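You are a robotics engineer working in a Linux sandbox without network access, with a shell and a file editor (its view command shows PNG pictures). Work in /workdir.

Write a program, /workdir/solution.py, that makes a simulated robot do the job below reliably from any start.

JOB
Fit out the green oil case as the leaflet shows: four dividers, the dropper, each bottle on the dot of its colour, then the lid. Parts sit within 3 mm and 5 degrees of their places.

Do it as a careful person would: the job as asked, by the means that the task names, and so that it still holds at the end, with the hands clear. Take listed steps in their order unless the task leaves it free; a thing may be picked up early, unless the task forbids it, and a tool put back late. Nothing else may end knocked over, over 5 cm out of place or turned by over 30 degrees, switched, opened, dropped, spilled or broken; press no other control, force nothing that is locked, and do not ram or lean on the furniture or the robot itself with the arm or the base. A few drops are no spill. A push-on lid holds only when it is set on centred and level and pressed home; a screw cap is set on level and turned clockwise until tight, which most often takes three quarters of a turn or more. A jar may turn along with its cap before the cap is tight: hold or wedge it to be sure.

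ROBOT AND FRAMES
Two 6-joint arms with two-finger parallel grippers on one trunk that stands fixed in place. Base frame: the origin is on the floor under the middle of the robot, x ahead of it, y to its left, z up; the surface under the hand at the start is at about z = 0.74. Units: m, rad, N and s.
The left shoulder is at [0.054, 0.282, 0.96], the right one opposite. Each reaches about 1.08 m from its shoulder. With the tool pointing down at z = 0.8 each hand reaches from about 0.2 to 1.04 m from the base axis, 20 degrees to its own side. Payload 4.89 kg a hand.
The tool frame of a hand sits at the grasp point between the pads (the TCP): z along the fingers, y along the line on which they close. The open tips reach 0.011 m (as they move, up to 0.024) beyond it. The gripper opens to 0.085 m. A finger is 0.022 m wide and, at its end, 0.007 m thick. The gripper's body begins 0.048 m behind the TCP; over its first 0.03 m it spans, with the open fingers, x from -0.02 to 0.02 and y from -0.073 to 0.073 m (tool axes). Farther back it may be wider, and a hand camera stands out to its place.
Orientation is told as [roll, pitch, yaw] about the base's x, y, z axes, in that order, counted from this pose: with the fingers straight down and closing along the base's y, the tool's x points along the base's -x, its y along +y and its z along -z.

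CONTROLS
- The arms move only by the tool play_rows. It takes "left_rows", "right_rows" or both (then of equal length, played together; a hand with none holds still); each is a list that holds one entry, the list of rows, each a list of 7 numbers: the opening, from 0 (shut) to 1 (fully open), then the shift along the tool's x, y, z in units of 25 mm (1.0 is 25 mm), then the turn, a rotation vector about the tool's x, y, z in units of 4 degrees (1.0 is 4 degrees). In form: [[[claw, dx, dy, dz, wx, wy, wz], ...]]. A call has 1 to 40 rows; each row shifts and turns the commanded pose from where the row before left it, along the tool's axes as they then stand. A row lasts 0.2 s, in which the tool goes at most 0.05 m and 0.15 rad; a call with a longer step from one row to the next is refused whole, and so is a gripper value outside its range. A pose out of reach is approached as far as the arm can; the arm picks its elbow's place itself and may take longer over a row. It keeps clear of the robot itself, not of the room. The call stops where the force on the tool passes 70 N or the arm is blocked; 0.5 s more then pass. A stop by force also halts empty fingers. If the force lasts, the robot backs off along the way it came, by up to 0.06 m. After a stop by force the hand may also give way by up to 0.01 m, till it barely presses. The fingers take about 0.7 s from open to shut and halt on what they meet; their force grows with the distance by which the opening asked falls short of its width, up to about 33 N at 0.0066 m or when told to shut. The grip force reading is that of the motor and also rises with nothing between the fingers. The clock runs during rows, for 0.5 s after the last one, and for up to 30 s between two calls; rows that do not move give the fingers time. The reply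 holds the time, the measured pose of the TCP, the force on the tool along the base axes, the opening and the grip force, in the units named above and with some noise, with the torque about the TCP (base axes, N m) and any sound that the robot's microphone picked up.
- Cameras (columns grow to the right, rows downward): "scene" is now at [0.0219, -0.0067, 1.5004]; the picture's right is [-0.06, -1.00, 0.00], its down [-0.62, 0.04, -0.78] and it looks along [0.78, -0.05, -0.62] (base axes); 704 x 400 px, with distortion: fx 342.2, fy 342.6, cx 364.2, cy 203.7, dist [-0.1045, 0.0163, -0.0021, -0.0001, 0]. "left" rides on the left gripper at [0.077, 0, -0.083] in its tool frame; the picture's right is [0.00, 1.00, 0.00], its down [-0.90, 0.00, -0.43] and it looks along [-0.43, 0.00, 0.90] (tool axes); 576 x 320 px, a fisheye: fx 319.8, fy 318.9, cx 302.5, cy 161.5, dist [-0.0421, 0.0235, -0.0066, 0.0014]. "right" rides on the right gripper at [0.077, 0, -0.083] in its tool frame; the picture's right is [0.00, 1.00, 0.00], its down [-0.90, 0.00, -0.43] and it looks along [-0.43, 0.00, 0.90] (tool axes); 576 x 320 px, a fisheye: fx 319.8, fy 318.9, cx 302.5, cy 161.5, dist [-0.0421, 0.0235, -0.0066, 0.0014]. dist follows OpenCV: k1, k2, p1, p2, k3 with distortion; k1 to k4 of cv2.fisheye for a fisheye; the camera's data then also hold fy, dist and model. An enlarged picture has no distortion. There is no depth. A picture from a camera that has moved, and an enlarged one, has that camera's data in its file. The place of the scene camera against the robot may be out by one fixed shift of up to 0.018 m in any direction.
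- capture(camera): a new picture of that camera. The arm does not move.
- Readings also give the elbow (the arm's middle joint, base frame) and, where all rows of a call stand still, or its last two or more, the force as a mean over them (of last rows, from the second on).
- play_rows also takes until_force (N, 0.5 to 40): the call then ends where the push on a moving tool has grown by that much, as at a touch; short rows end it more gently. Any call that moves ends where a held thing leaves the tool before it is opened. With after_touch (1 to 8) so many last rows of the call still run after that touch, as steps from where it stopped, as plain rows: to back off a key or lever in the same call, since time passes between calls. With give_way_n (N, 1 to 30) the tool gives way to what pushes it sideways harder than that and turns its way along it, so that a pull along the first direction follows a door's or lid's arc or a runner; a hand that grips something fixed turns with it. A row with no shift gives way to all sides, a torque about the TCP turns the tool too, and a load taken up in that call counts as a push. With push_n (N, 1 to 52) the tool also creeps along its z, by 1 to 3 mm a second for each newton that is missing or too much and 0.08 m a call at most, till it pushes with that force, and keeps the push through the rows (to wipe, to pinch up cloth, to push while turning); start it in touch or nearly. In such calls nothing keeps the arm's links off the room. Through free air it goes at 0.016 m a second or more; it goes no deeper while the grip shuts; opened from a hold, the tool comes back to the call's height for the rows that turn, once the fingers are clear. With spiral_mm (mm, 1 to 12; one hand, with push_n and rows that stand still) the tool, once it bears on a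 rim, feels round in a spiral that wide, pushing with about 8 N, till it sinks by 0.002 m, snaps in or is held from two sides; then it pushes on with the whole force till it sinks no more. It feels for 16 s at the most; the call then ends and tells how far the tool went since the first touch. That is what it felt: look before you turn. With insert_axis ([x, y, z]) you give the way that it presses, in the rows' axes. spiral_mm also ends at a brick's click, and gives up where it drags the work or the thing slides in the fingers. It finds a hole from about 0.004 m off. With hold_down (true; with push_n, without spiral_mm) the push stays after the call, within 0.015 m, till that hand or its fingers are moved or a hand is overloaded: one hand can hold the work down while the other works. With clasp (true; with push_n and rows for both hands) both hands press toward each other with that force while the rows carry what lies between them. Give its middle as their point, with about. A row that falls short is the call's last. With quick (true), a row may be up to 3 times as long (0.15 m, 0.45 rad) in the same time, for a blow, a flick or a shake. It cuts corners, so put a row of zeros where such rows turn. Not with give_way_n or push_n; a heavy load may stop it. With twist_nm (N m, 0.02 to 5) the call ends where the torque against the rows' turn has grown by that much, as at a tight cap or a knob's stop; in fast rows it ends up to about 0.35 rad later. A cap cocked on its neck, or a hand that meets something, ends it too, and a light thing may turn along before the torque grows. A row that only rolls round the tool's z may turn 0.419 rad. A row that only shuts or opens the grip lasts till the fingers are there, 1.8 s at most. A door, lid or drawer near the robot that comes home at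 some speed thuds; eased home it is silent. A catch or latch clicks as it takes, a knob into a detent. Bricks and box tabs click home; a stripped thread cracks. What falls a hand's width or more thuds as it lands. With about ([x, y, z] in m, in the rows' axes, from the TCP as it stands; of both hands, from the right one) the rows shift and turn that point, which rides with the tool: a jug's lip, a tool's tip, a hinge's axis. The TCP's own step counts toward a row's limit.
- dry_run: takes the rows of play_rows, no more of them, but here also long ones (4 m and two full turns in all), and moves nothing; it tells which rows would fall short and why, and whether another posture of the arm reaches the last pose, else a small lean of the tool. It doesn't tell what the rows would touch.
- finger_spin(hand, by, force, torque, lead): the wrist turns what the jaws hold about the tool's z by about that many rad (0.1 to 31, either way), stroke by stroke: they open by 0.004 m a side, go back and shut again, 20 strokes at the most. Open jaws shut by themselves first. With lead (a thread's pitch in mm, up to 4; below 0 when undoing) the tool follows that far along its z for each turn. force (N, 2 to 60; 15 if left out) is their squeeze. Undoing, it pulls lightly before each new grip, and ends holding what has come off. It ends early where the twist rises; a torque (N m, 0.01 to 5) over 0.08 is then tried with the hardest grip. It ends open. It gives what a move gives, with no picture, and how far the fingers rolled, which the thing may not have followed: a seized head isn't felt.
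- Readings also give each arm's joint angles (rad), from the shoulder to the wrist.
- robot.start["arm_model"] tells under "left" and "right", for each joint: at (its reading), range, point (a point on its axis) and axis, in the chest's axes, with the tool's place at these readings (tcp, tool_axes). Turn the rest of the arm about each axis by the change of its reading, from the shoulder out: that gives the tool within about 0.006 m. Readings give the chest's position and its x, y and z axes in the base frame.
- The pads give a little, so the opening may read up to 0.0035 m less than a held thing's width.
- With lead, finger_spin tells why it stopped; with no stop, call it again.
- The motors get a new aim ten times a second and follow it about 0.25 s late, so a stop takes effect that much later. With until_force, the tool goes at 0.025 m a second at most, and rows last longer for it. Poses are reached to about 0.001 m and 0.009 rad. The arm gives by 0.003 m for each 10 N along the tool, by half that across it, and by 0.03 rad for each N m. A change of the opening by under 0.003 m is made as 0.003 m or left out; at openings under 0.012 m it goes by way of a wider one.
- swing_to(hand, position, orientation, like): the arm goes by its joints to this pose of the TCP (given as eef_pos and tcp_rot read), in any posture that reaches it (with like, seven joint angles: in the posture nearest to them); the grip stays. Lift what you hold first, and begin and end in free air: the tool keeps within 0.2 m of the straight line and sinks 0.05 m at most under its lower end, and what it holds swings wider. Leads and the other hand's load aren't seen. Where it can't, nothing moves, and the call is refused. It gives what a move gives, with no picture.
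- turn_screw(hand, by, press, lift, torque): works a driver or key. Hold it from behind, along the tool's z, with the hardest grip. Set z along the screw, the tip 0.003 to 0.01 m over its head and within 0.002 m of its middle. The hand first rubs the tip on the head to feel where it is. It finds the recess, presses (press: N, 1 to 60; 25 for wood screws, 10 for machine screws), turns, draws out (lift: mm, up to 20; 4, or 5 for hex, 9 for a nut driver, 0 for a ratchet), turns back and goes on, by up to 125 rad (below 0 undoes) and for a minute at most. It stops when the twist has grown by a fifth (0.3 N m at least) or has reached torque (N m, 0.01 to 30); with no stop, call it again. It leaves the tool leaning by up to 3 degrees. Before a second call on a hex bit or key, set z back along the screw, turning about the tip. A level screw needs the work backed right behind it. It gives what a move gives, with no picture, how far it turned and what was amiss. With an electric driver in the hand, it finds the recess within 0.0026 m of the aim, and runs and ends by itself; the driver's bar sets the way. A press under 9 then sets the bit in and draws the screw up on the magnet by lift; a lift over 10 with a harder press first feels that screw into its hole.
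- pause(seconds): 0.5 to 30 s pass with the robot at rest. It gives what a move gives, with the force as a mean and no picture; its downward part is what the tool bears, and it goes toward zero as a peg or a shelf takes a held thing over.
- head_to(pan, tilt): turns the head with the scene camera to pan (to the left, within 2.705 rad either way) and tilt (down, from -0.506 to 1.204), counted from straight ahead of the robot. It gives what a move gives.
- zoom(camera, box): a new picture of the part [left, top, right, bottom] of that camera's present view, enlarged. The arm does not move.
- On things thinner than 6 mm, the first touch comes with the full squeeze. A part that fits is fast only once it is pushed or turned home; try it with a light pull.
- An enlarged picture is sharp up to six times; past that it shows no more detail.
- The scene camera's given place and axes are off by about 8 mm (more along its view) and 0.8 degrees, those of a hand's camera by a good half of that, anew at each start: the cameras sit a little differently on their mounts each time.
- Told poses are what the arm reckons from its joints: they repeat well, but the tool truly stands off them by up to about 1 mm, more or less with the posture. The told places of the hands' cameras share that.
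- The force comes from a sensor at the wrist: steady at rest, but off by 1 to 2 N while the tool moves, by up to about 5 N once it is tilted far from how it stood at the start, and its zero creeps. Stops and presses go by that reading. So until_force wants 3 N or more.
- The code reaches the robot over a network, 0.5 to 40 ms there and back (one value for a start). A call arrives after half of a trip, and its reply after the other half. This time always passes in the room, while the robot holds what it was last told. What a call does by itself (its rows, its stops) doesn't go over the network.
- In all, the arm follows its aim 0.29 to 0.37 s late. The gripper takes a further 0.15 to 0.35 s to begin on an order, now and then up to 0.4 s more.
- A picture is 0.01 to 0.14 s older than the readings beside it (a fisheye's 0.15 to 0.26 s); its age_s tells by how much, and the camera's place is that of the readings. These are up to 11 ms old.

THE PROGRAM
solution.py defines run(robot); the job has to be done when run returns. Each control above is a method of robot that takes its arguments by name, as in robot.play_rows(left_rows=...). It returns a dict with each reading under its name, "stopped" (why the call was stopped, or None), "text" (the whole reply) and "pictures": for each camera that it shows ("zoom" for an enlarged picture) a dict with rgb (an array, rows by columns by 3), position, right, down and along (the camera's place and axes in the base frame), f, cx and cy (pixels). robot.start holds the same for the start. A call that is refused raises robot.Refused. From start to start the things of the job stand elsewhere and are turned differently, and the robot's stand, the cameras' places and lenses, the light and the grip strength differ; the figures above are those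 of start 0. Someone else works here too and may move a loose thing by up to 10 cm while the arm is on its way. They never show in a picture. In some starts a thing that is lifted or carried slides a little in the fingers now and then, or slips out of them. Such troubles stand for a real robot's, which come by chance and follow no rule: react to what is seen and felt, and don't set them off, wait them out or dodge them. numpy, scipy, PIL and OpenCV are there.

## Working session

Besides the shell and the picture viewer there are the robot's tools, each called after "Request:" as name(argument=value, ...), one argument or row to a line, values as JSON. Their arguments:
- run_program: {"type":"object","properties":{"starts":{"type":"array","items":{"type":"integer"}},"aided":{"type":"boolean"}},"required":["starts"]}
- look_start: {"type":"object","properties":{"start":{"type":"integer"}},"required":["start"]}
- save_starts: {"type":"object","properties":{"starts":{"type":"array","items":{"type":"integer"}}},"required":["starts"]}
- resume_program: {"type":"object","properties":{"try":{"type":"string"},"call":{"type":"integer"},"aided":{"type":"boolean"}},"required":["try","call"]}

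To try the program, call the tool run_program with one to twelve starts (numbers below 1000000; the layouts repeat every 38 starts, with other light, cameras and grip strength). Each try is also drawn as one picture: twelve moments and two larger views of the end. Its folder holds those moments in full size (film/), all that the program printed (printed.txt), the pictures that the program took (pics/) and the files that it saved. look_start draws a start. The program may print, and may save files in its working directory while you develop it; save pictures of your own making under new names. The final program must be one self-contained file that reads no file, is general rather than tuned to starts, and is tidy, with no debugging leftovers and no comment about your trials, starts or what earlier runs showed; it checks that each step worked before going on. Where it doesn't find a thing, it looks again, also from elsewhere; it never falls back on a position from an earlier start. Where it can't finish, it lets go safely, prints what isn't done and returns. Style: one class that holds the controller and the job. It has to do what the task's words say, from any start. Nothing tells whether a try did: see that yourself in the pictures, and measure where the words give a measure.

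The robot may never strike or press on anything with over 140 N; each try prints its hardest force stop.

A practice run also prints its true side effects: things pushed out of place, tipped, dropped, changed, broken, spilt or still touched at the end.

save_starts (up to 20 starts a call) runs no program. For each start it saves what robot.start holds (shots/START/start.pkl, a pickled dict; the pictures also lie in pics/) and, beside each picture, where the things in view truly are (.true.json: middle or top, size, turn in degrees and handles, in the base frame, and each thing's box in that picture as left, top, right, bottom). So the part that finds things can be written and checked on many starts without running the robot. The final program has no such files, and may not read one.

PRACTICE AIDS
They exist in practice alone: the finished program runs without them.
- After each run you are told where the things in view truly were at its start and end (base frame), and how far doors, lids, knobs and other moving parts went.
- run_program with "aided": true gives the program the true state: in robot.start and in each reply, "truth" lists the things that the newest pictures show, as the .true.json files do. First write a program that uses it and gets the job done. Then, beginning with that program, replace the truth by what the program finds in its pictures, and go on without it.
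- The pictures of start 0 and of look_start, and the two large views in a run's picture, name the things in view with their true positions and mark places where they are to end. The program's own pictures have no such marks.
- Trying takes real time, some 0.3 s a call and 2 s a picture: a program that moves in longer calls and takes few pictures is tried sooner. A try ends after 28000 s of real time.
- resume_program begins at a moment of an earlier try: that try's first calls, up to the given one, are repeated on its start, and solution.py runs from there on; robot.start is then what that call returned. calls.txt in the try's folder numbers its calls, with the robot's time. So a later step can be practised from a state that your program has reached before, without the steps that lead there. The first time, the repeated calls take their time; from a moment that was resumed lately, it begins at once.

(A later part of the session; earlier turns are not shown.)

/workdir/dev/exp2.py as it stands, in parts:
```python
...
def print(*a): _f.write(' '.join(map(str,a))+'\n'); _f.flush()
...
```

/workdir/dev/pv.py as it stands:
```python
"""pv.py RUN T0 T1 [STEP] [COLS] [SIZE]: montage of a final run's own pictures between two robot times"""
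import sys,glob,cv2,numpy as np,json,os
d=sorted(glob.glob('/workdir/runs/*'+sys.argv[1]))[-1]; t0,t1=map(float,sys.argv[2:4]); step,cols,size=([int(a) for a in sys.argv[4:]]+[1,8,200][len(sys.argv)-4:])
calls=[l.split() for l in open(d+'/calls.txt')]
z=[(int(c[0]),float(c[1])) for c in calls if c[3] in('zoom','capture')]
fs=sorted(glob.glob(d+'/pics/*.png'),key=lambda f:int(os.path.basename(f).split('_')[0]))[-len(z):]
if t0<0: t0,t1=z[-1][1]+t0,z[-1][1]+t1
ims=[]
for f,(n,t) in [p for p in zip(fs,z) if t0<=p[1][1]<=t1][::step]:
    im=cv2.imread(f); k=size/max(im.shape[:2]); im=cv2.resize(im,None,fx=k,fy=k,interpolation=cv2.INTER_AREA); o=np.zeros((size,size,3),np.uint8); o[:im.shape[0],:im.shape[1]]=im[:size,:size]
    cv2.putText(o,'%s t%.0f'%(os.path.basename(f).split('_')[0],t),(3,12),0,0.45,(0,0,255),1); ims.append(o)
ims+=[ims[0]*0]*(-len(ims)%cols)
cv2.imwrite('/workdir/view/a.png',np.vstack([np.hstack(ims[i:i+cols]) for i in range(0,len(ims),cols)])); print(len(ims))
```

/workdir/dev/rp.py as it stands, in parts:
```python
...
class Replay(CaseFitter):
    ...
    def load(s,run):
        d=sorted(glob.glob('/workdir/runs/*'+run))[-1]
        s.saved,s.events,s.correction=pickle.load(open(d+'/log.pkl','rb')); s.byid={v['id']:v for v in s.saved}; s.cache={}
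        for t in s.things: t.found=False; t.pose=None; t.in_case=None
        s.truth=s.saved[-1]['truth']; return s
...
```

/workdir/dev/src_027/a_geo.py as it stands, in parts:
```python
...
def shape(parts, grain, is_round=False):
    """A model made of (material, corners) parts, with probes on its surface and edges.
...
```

View /workdir/view/b.png

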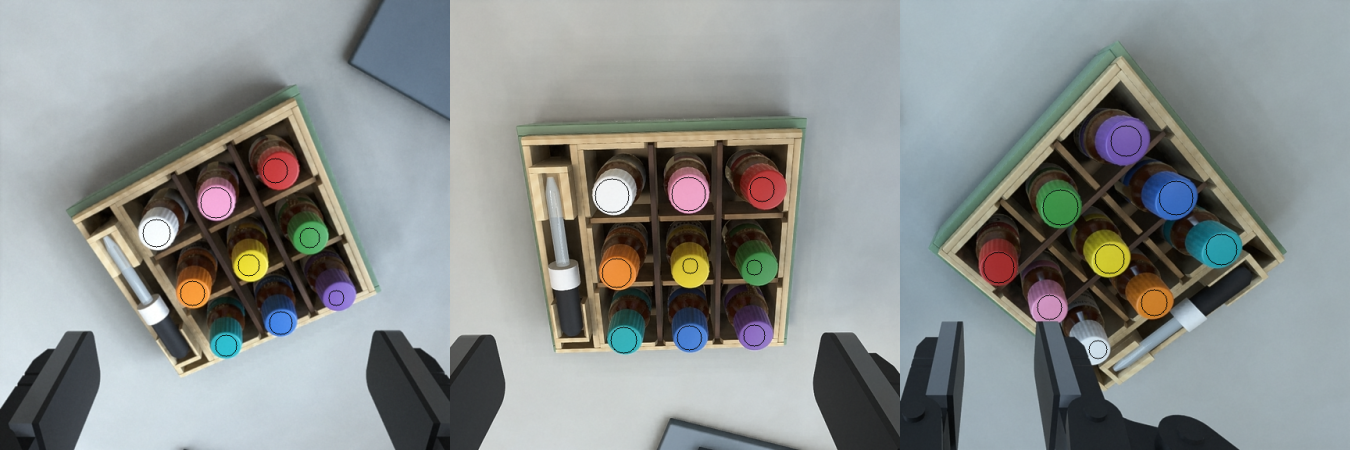

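View /workdir/view/a.png

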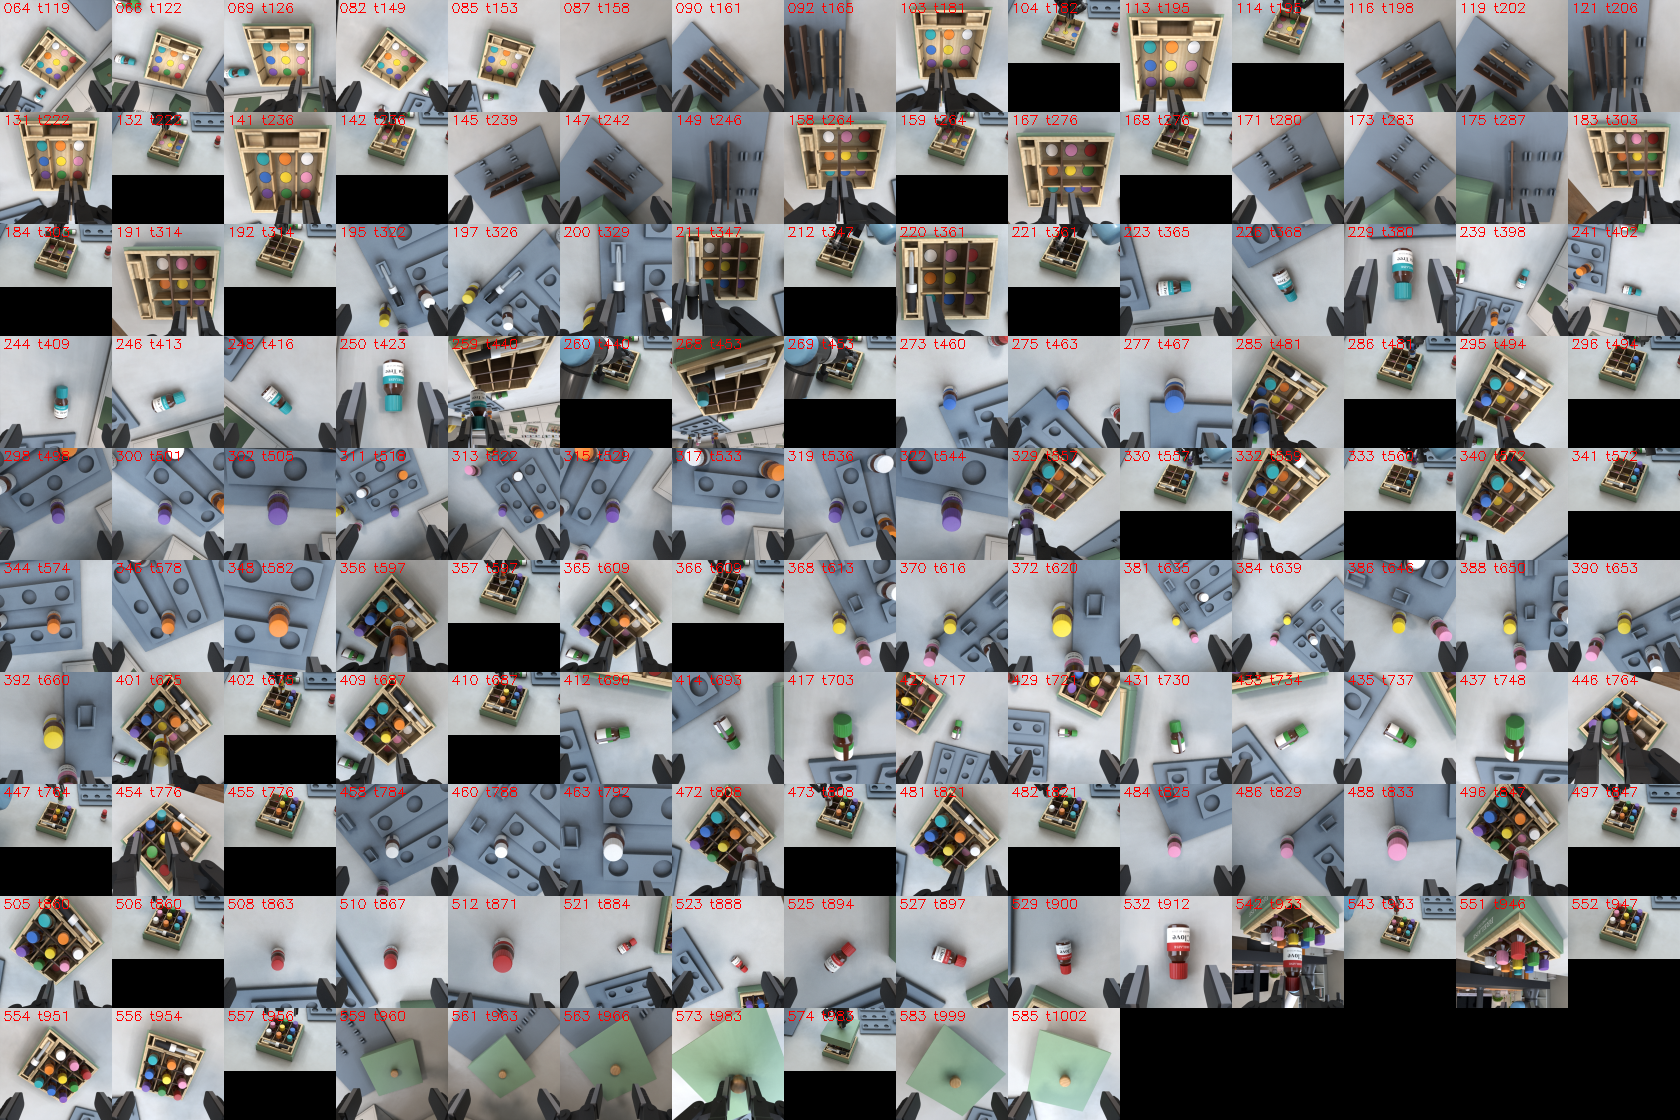

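```bash
cd /workdir && grep -n -i "bottle" solution.py | head -30; grep -n "def bottle_model" -A14 solution.py
```

```text
1:"""Fits out the oil case: four dividers, the dropper, nine bottles, the lid."""
206:def bottle_parts(colour):
225:    """The mat on which the bottles are laid out."""
680:def bottle_grips():
750:    bottles = [new_thing(f"{colour} bottle", bottle_parts(colour), 2, (7, 7, 5, 15, 15, 25), (0, 90, 50),
751:                         bottle_grips(), frame(np.array([*at, 36]) * MM), 24) for colour, at in DOTS.items()]
757:            [dropper], bottles[:3], bottles[3:6], bottles[6:], [lid]]
957:        self.bottles, self.lid = self.parts[5:-1], self.parts[-1]
1440:        for thing in sorted(self.bottles, key=lambda bottle: "white" in bottle.name):
1910:            if not self.audit([self.dropper] + self.bottles, "left"):
```

```bash
cd /workdir && sed -n 204,218p solution.py; grep -n "def cylinder" -A8 solution.py; grep -n "def audit" -A32 solution.py; grep -n "def seated" -A16 solution.py
```

```text
def bottle_parts(colour):
    return [("glass", drum((-29.5, 10.8), (-25.4, 12.7))), ("label", drum((-25.4, 12.7), (-9.3, 12.7))),
            (colour, drum((-9.3, 12.7), (-0.1, 12.7))),
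            ("glass", drum((-0.1, 12.7), (2.5, 12.7), (5.5, 11.2), (12.5, 6.8))),
            (colour, drum((12.5, 9.8), (28.4, 9.8), (29.5, 8.7)))]


def dropper_parts():
    """The dropper along z, bulb up."""
    return [("rubber", drum((14, 6.3), (42, 6.3), (44.5, 4.9), (46, 2))), ("white", drum((2, 8), (14, 8))),
            ("tube", drum((2, 3.3), (-38, 3.3), (-46, 1.5)))]


1837:    def audit(self, parts, hand):
1838-        """Looks at the case from two sides and checks that these parts are in their seats."""
1839-        for _ in range(2):
1840-            views = self.views_of(hand, carry(self.case.pose, self.case.middle) + 0.02 * Z, 0.11, (-35, 35))
1841-            if self.track(self.case, views).good or parts[0] is self.lid:
1842-                return all([self.check(part, views) for part in parts])
1843-            self.inspect(self.case)
1844-        raise Trouble("the case could not be measured")
1845-
1846-    def bring_case(self):
1847-        """Lifts the case to the front of the table if both hands cannot work in it where it stands."""
1848-        case = self.case
1849-        if not case.found:
1850-            self.find(case)
1851-        if max(norm((carry(case.pose, case.middle) - SHOULDER[hand])[:2]) for hand in HANDS) < 0.79:
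1852-            return True
1853-        self.inspect(case)
1854-        # Set askew, it does not show its dividers edge-on to the scene camera.
1855-        skew = (np.arctan2(case.pose[1, 0], case.pose[0, 0]) / DEG + 45) % 90 - 45
1856-        askew = turn(Z * np.sign(skew) * max(20 - abs(skew), 0) * DEG) @ levelled(case.pose)[:3, :3]
1857-        goal = laid(case, self.free_spot(case, (0.63, 0), 0.035), askew)
1858-        move = self.best_move(case, case.pose, goal, self.surroundings(case))
1859-        if move.cost == np.inf:
1860-            raise Trouble("the case cannot be taken up")
1861-        self.shift(case, move)
1862-        self.inspect(case)
1863-        return True
1864-
1865-    def install(self, part):
1866-        """Makes one move that brings a part nearer to its seat."""
1867-        obstacle = self.stray(part)
1868-        if obstacle is None:
1869-            self.inspect(part)
```

```bash
cd /workdir && cat > dev/capm.py <<'E'
"""measure the unlisted bottles: fit each cap's outline (cylinder) to the picture's edges, tie to the listed bottles' true places"""
import sys,cv2,numpy as np,json
from scipy.spatial import ConvexHull
from scipy.ndimage import map_coordinates
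B=dict(purple=(-36,40),blue=(0,40),teal=(36,40),green=(-36,0),yellow=(0,0),orange=(36,0),red=(-36,-40),pink=(0,-40),white=(36,-40))
L={l.split('|')[0]:l for l in open('dev/j028.txt')}
t=np.linspace(0,2*np.pi,72,endpoint=False)
CAP=np.vstack([np.c_[r*np.cos(t),r*np.sin(t),0*t+776+z] for z,r in((12.5,9.8),(28.4,9.8),(29.5,8.7))])
def run(s,n,seeds,size):
    im=cv2.imread('runs/028_start%s/pics/%03d_zoom.png'%(s,n)); j=json.load(open('runs/028_start%s/pics/%03d_zoom.json'%(s,n)))
    k=np.array([im.shape[1],im.shape[0]])/size; lab=cv2.cvtColor(cv2.GaussianBlur(im,(0,0),0.8),cv2.COLOR_BGR2LAB).astype(float)
    _,c,d,dr,b,l=[np.array([float('nan' if x=='n' else x) for x in p.split()]) for p in L[s].split('|')]
    b=b.reshape(9,2); P=[]; out=im.copy(); o=np.array(j['position'])*1000; M=np.array([j['right'],j['down'],j['along']])
    def hull(p):
        q=(CAP+[*p,0]-o)@M.T; q=q[:,:2]/q[:,2:]*j['f']+[j['cx'],j['cy']]; return q[ConvexHull(q).vertices]
    def score(p,ref):
        h=hull(p); e=np.roll(h,-1,0)-h; w=np.linalg.norm(e,axis=1); nn=np.c_[e[:,1],-e[:,0]]/w[:,None]; m=h+e/2
        g=lambda q:np.linalg.norm((np.stack([map_coordinates(lab[...,i],q.T[::-1],order=1) for i in range(3)],1)-ref)*[0.7,1,1],axis=1)
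        return (w*np.clip(g(m+2*nn)-g(m-2*nn),-60,60)).sum()/w.sum()
    for q in seeds:
        u,v=np.array(q)*k; r=M.T@[(u-j['cx'])/j['f'],(v-j['cy'])/j['f'],1]; p=(o+r*(805.5-o[2])/r[2])[:2]; ref=lab[int(v),int(u)]
        for span,step in((4,0.8),(0.8,0.2)):
            G=[p+(x,y) for x in np.arange(-span,span+.01,step) for y in np.arange(-span,span+.01,step)]; p=max(G,key=lambda g:score(g,ref))
        P.append(p); cv2.polylines(out,[(hull(p)*16).astype(np.int32)],True,(0,255,255),1,cv2.LINE_AA,4)
    P=np.array(P); ok=np.isfinite(b[:,0]); A,_=cv2.estimateAffinePartial2D(P[ok],b[ok],ransacReprojThreshold=10); Q=P@A[:,:2].T+A[:,2]
    a=np.radians(c[2]); R=np.array([[np.cos(a),np.sin(a)],[-np.sin(a),np.cos(a)]])
    print(s,n,'fit residuals',np.linalg.norm(Q-b,axis=1)[ok].round(1),{nm:round(float(np.linalg.norm(R@(q-c[:2])+(12,0)-w)),1) for (nm,w),q,o in zip(B.items(),Q,ok) if not o})
    return cv2.resize(out,(480,480),interpolation=cv2.INTER_AREA)
ims=[run('152',524,[(301,261),(250,285),(201,304),(276,210),(222,234),(172,258),(248,151),(192,179),(140,204)],400),
run('159',460,[(224,244),(176,246),(129,246),(227,193),(175,194),(124,196),(229,138),(175,139),(120,141)],330),
run('178',496,[(200,125),(242,174),(283,220),(141,181),(186,227),(223,266),(87,237),(133,272),(172,309)],400)]
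cv2.imwrite('view/b.png',np.hstack(ims))
E
python3 dev/capm.py; python3 dev/pv.py 028_start152 100 1100 1 15 112; cp view/a.png view/c.png;  python3 dev/pv.py 028_start174 100 1100 1 15 112
```

```text
152 524 fit residuals [0.4 0.5 0.3 0.6 0.7 0.4 0.7] {'pink': 0.6, 'white': 1.1}
159 460 fit residuals [0.6 0.2 0.8 0.3 0.9 0.3] {'yellow': 0.3, 'pink': 0.9, 'white': 1.0}
178 496 fit residuals [0.2 0.4 0.2 0.1 0.4 0.2 0.3 0.3] {'green': 1.9}
150
135
```

View /workdir/view/b.png

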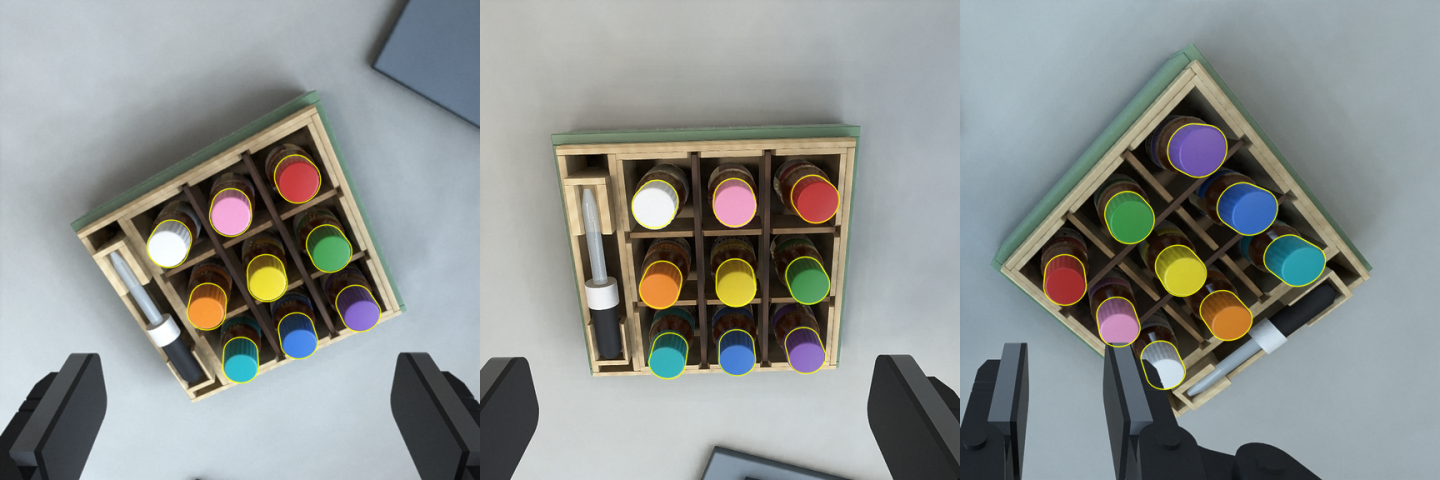

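View /workdir/view/c.png

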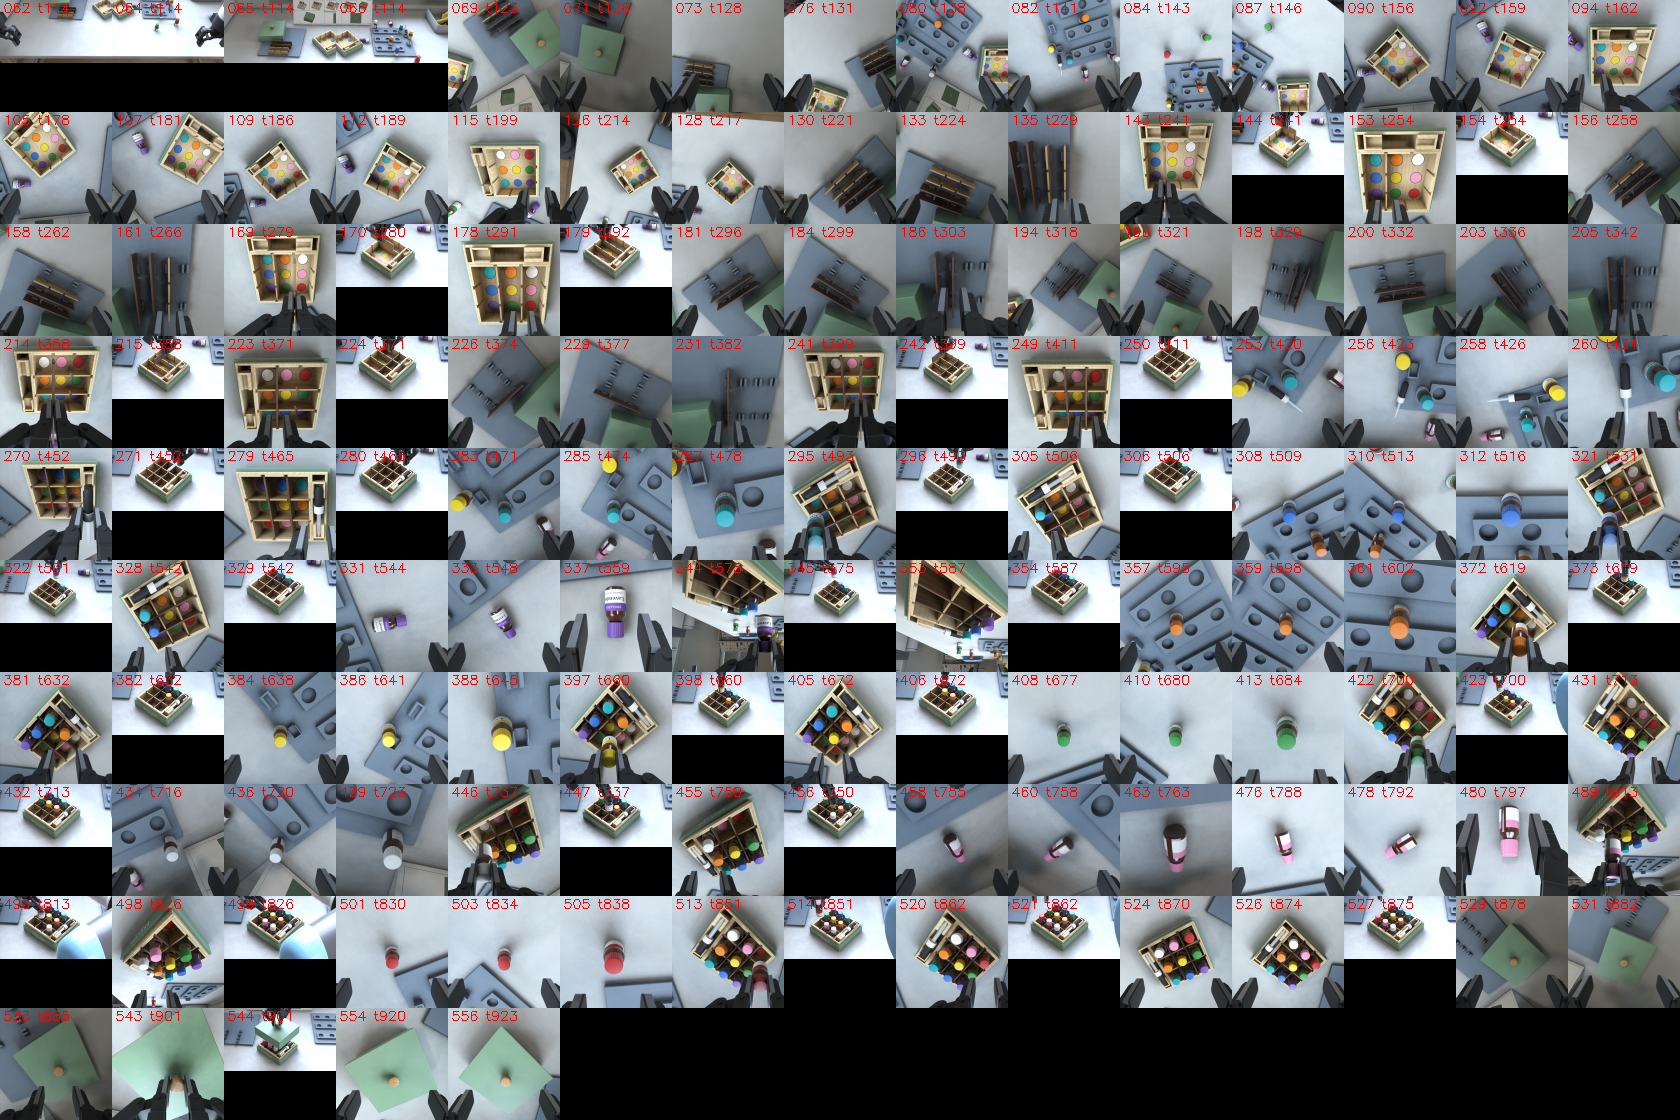

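View /workdir/view/a.png

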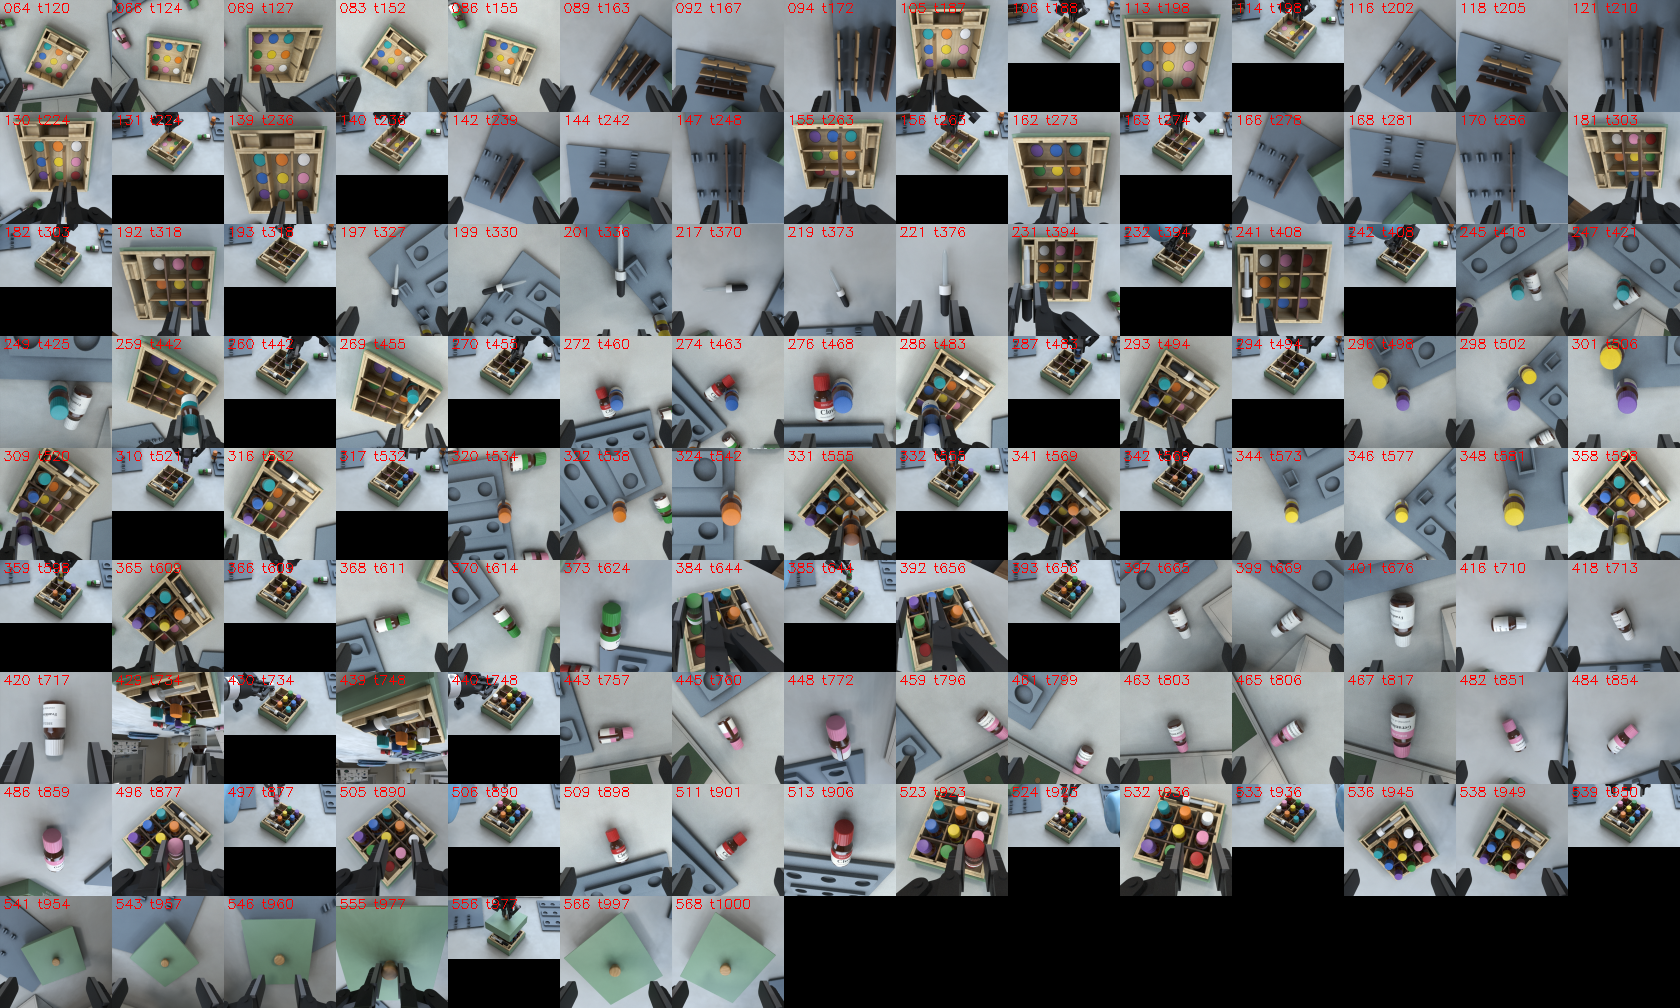

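```bash
cd /workdir && cat > /tmp/m.py <<'E'
import sys,glob,cv2,numpy as np,json,os
def strip(s,size=84,cols=20):
    d='/workdir/runs/028_start%s'%s
    calls=[l.split() for l in open(d+'/calls.txt')]
    z=[(int(c[0]),float(c[1])) for c in calls if c[3] in('zoom','capture')]
    fs=sorted(glob.glob(d+'/pics/*.png'),key=lambda f:int(os.path.basename(f).split('_')[0]))[-len(z):]
    ims=[]
    for f,(n,t) in zip(fs,z):
        j=json.load(open(f[:-3]+'json'))
        if t<95 or j['position'][2]>1.4: continue
        im=cv2.resize(cv2.imread(f),(size,size),interpolation=cv2.INTER_AREA); cv2.putText(im,'%.0f'%t,(2,10),0,0.36,(0,0,255),1); ims.append(im)
    ims+=[ims[0]*0]*(-len(ims)%cols)
    o=np.vstack([np.hstack(ims[i:i+cols]) for i in range(0,len(ims),cols)]); h=np.zeros((16,o.shape[1],3),np.uint8); cv2.putText(h,'start %s'%s,(2,13),0,0.5,(255,255,255),1)
    return np.vstack([h,o])
for k,g in enumerate([(150,151,159),(160,161,166),(169,175,178)]): cv2.imwrite('/workdir/view/m%d.png'%k,np.vstack([strip(s) for s in g]))
E
python3 /tmp/m.py
```

```text
(no output)
```

View /workdir/view/m0.png

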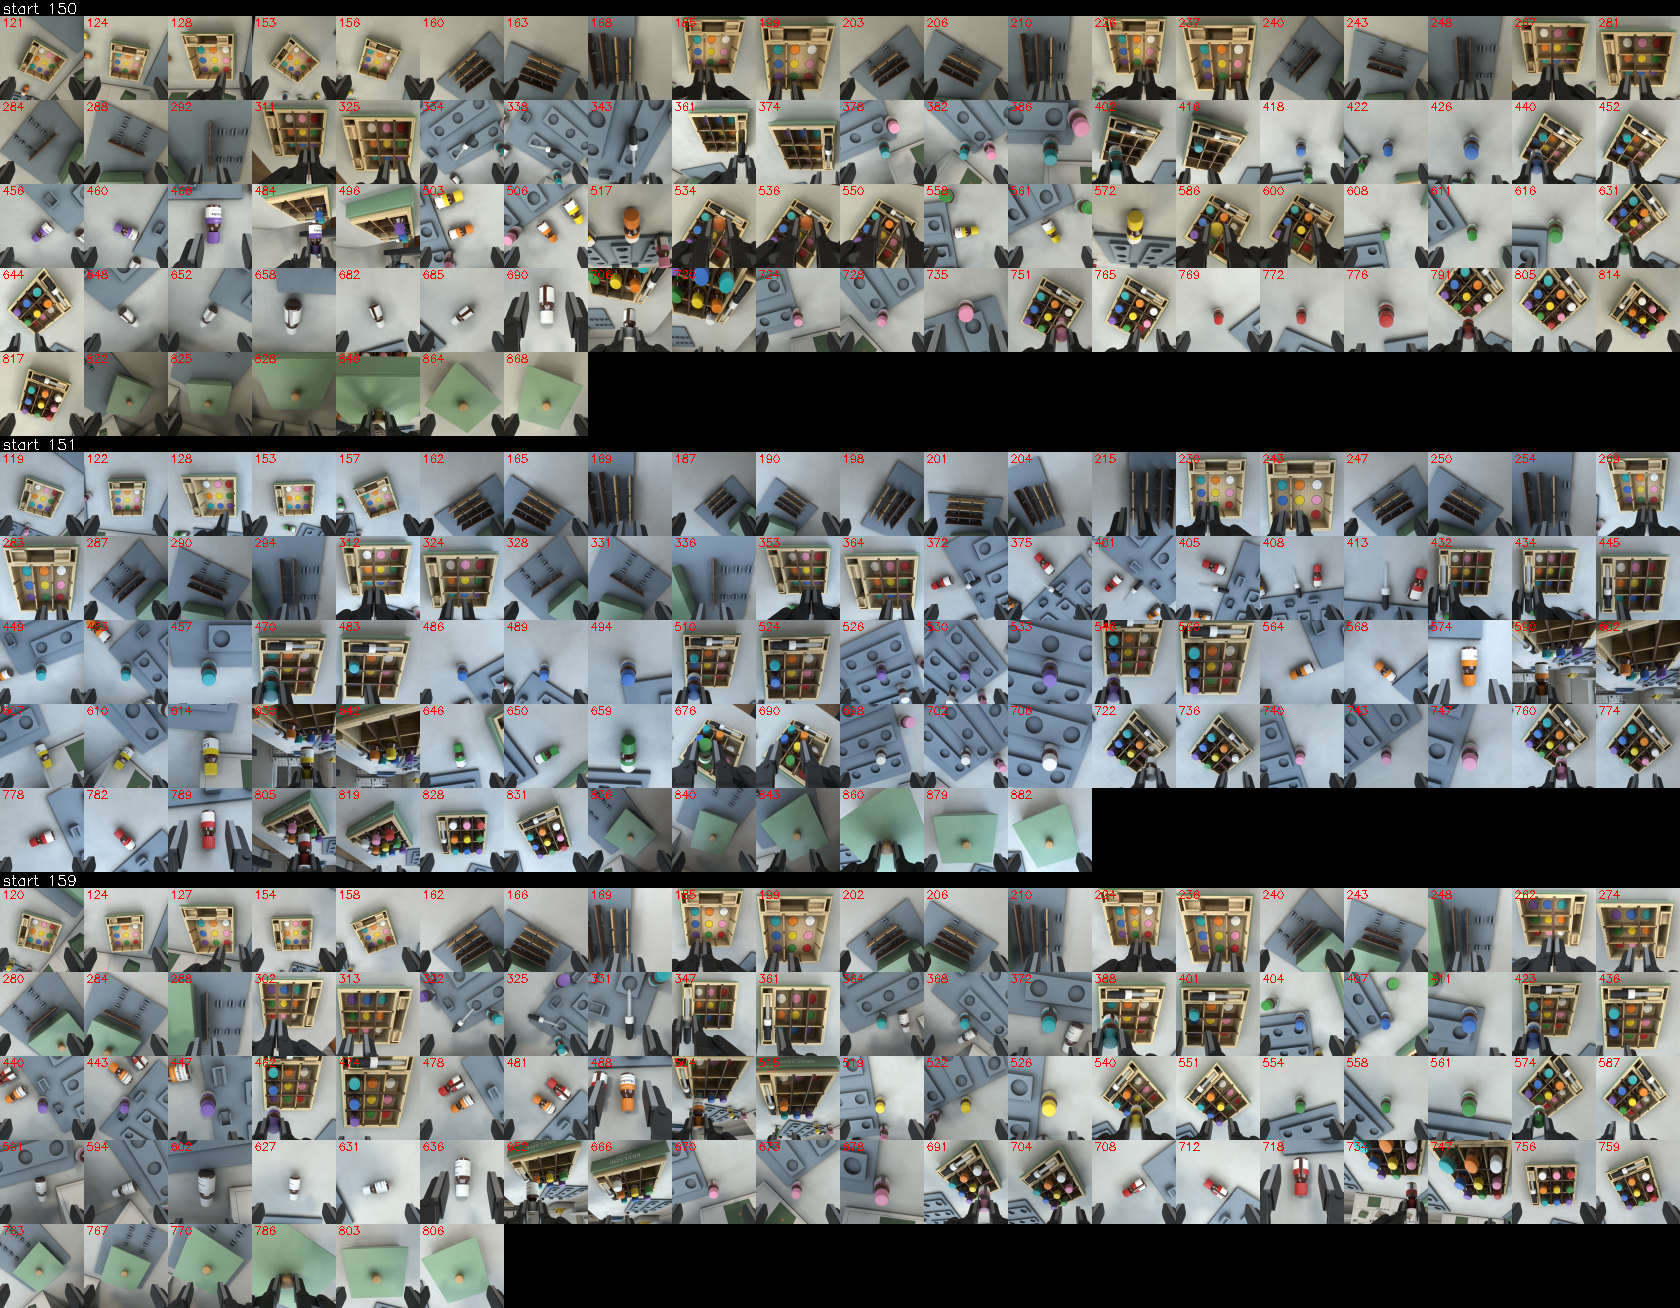

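View /workdir/view/m1.png

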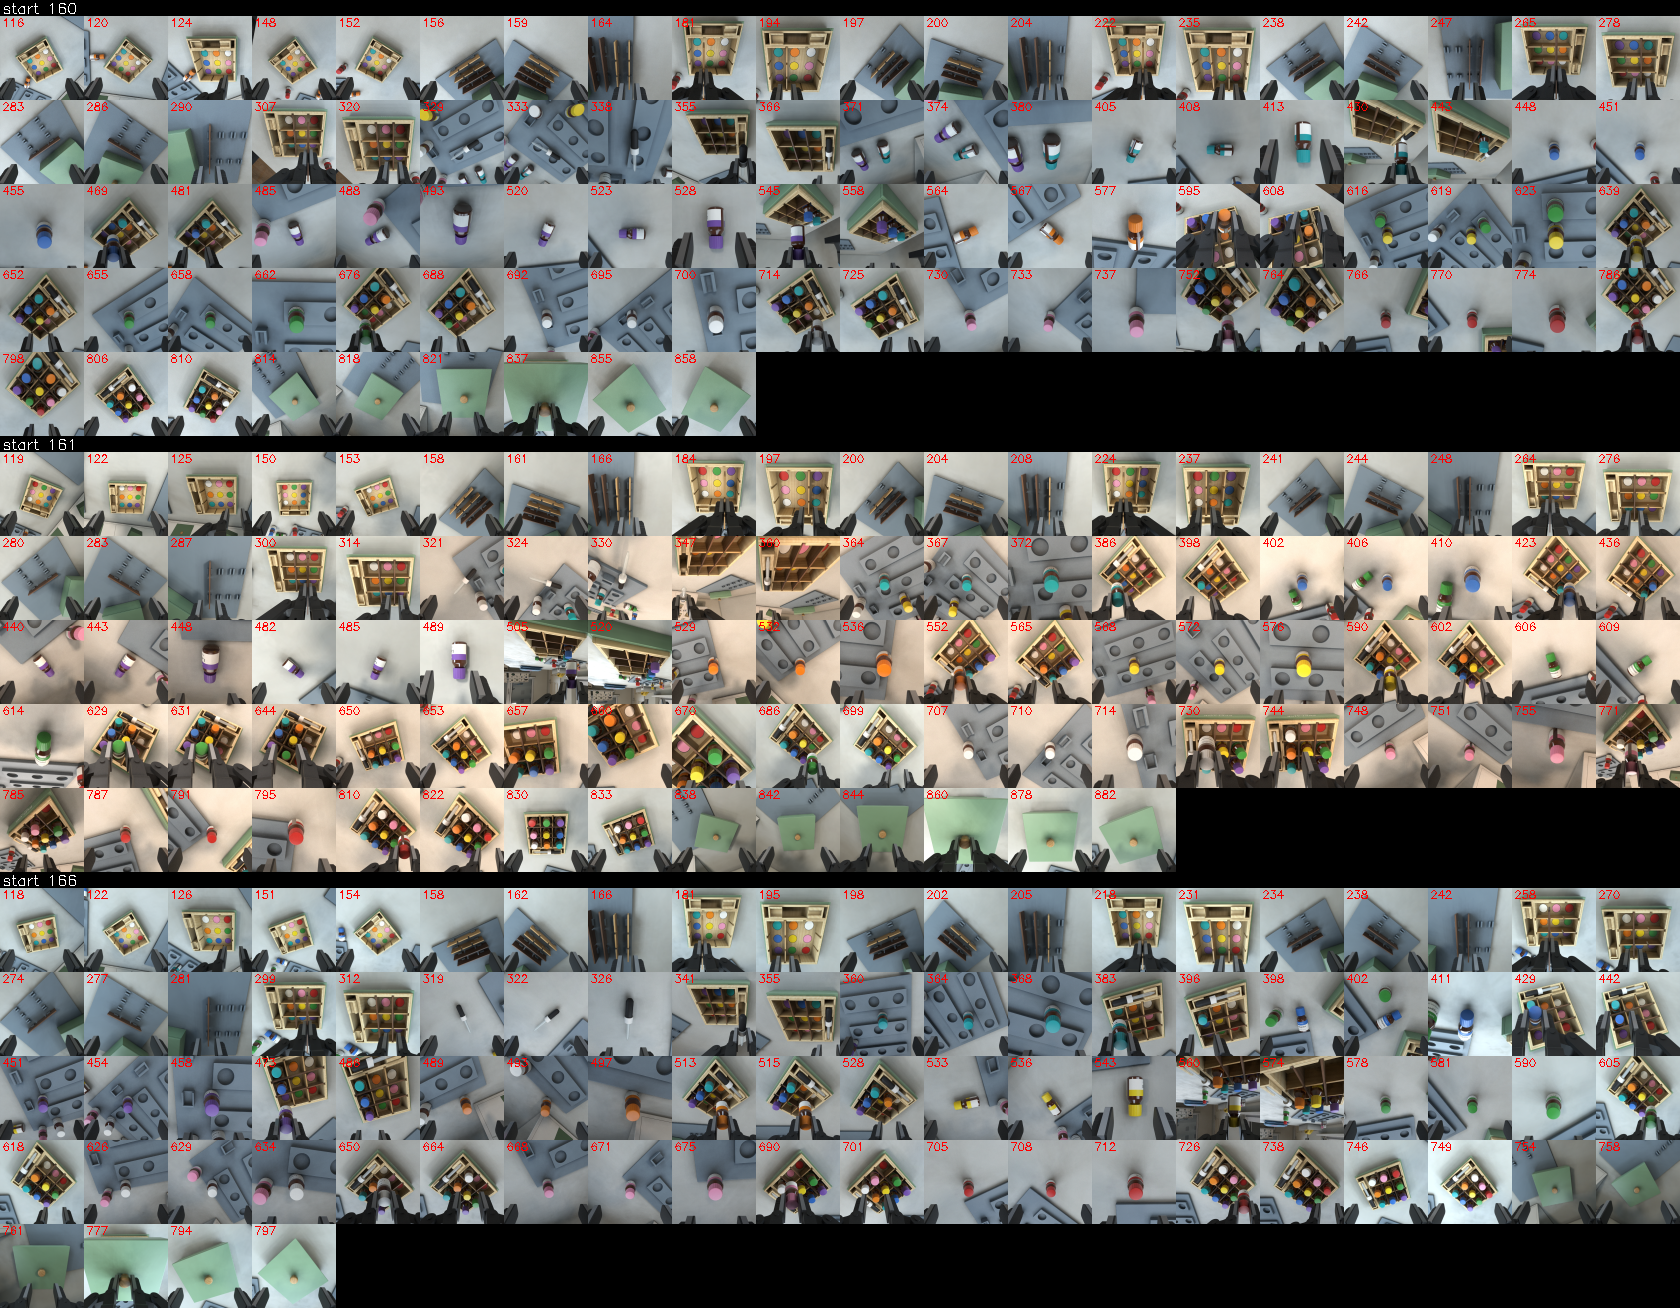

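View /workdir/view/m2.png

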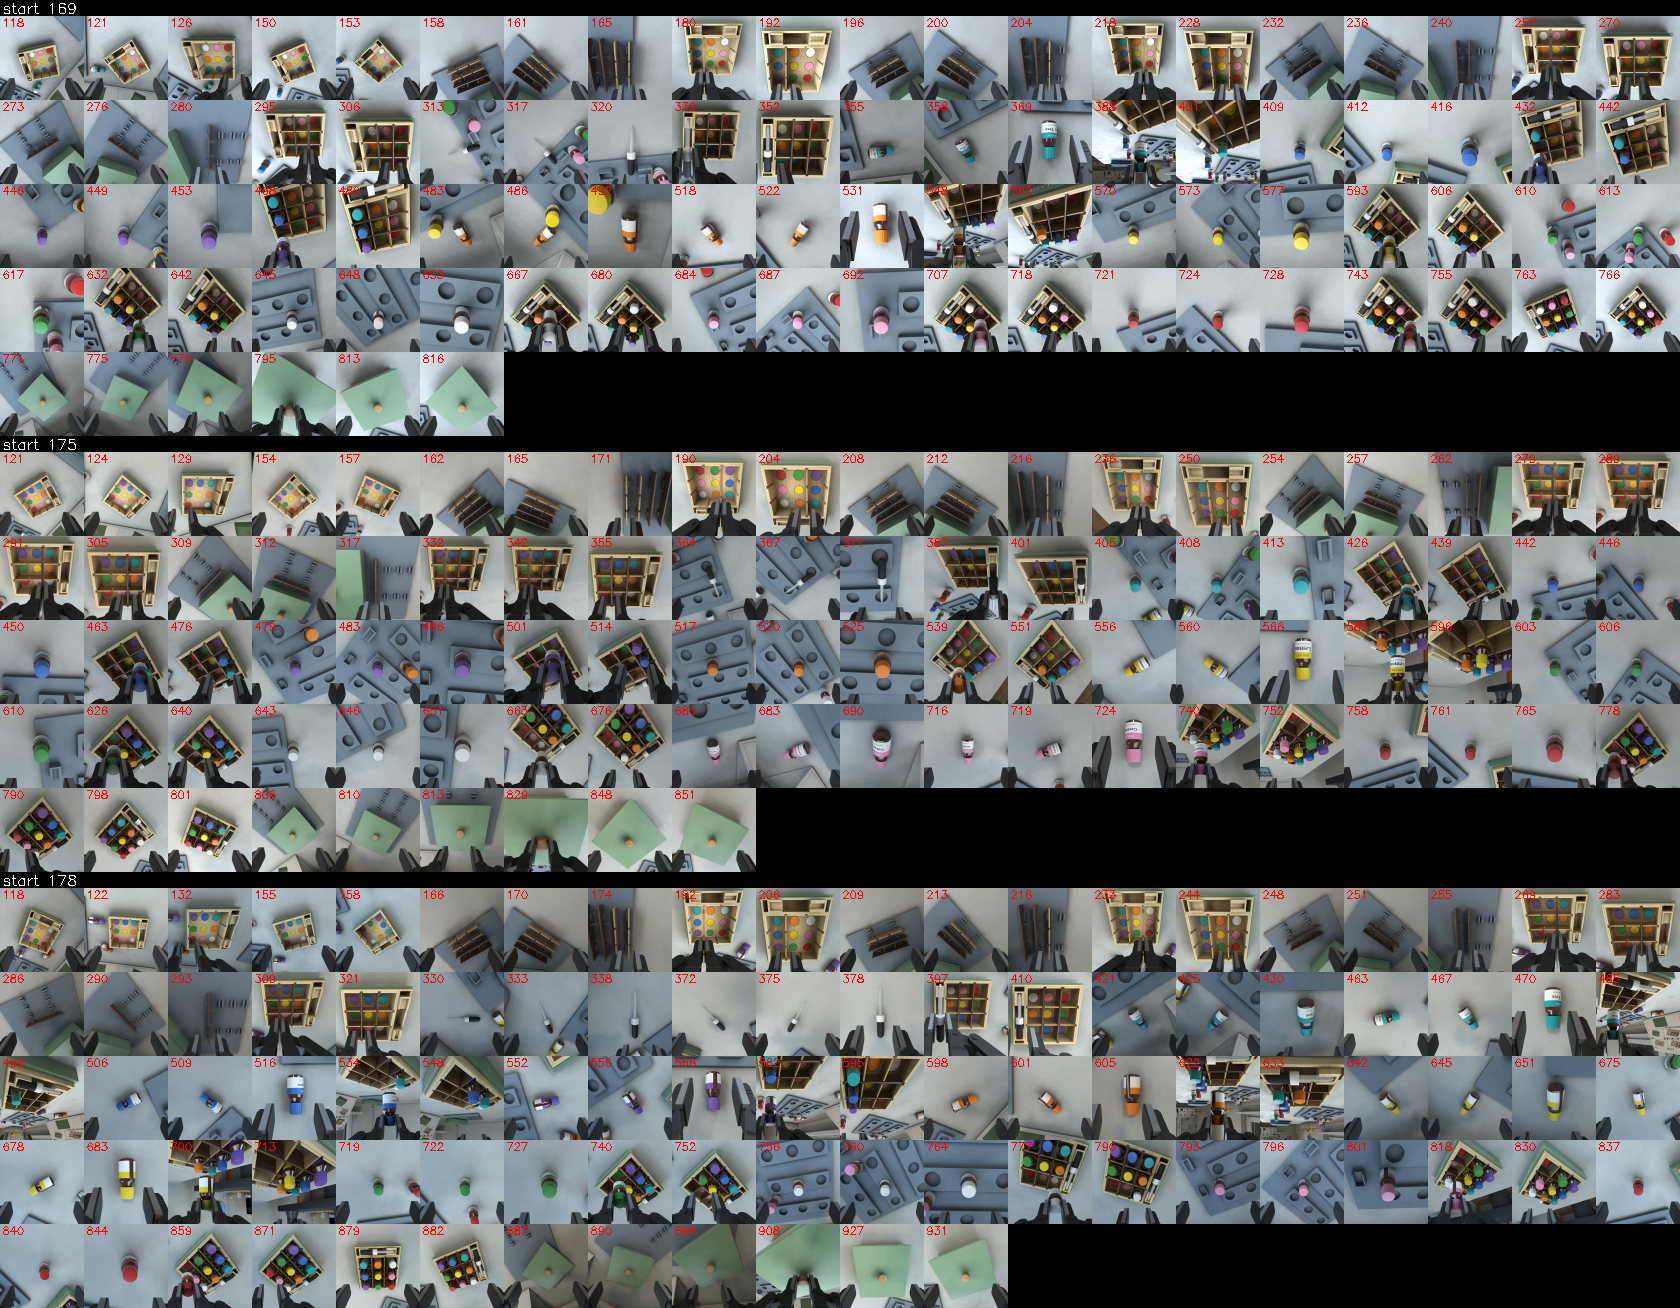

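```bash
cd /workdir && cmp solution.py runs/028_start150/solution.py && echo same; grep -n -E "open\(|pickle|truth|imwrite|imread|np\.load|np\.save|TODO|debug" solution.py; grep -n -E "^(import|from|class) |print\(" solution.py; cp solution.py dev/final_028.py
```

```text
same
2:from functools import lru_cache
3:from itertools import product
4:from operator import attrgetter
5:from types import SimpleNamespace
7:import cv2
8:import numpy as np
9:from numpy.linalg import inv, norm
10:from scipy.ndimage import gaussian_filter, gaussian_filter1d
11:from scipy.optimize import least_squares
12:from scipy.spatial import ConvexHull
13:from scipy.spatial.transform import Rotation
927:class Trouble(Exception):
931:class CaseFitter:
1944:                print(f"Not in place: {', '.join(undone)}. Last trouble: {self.trouble}.")
1946:                print("The case is fitted out and closed.")
```

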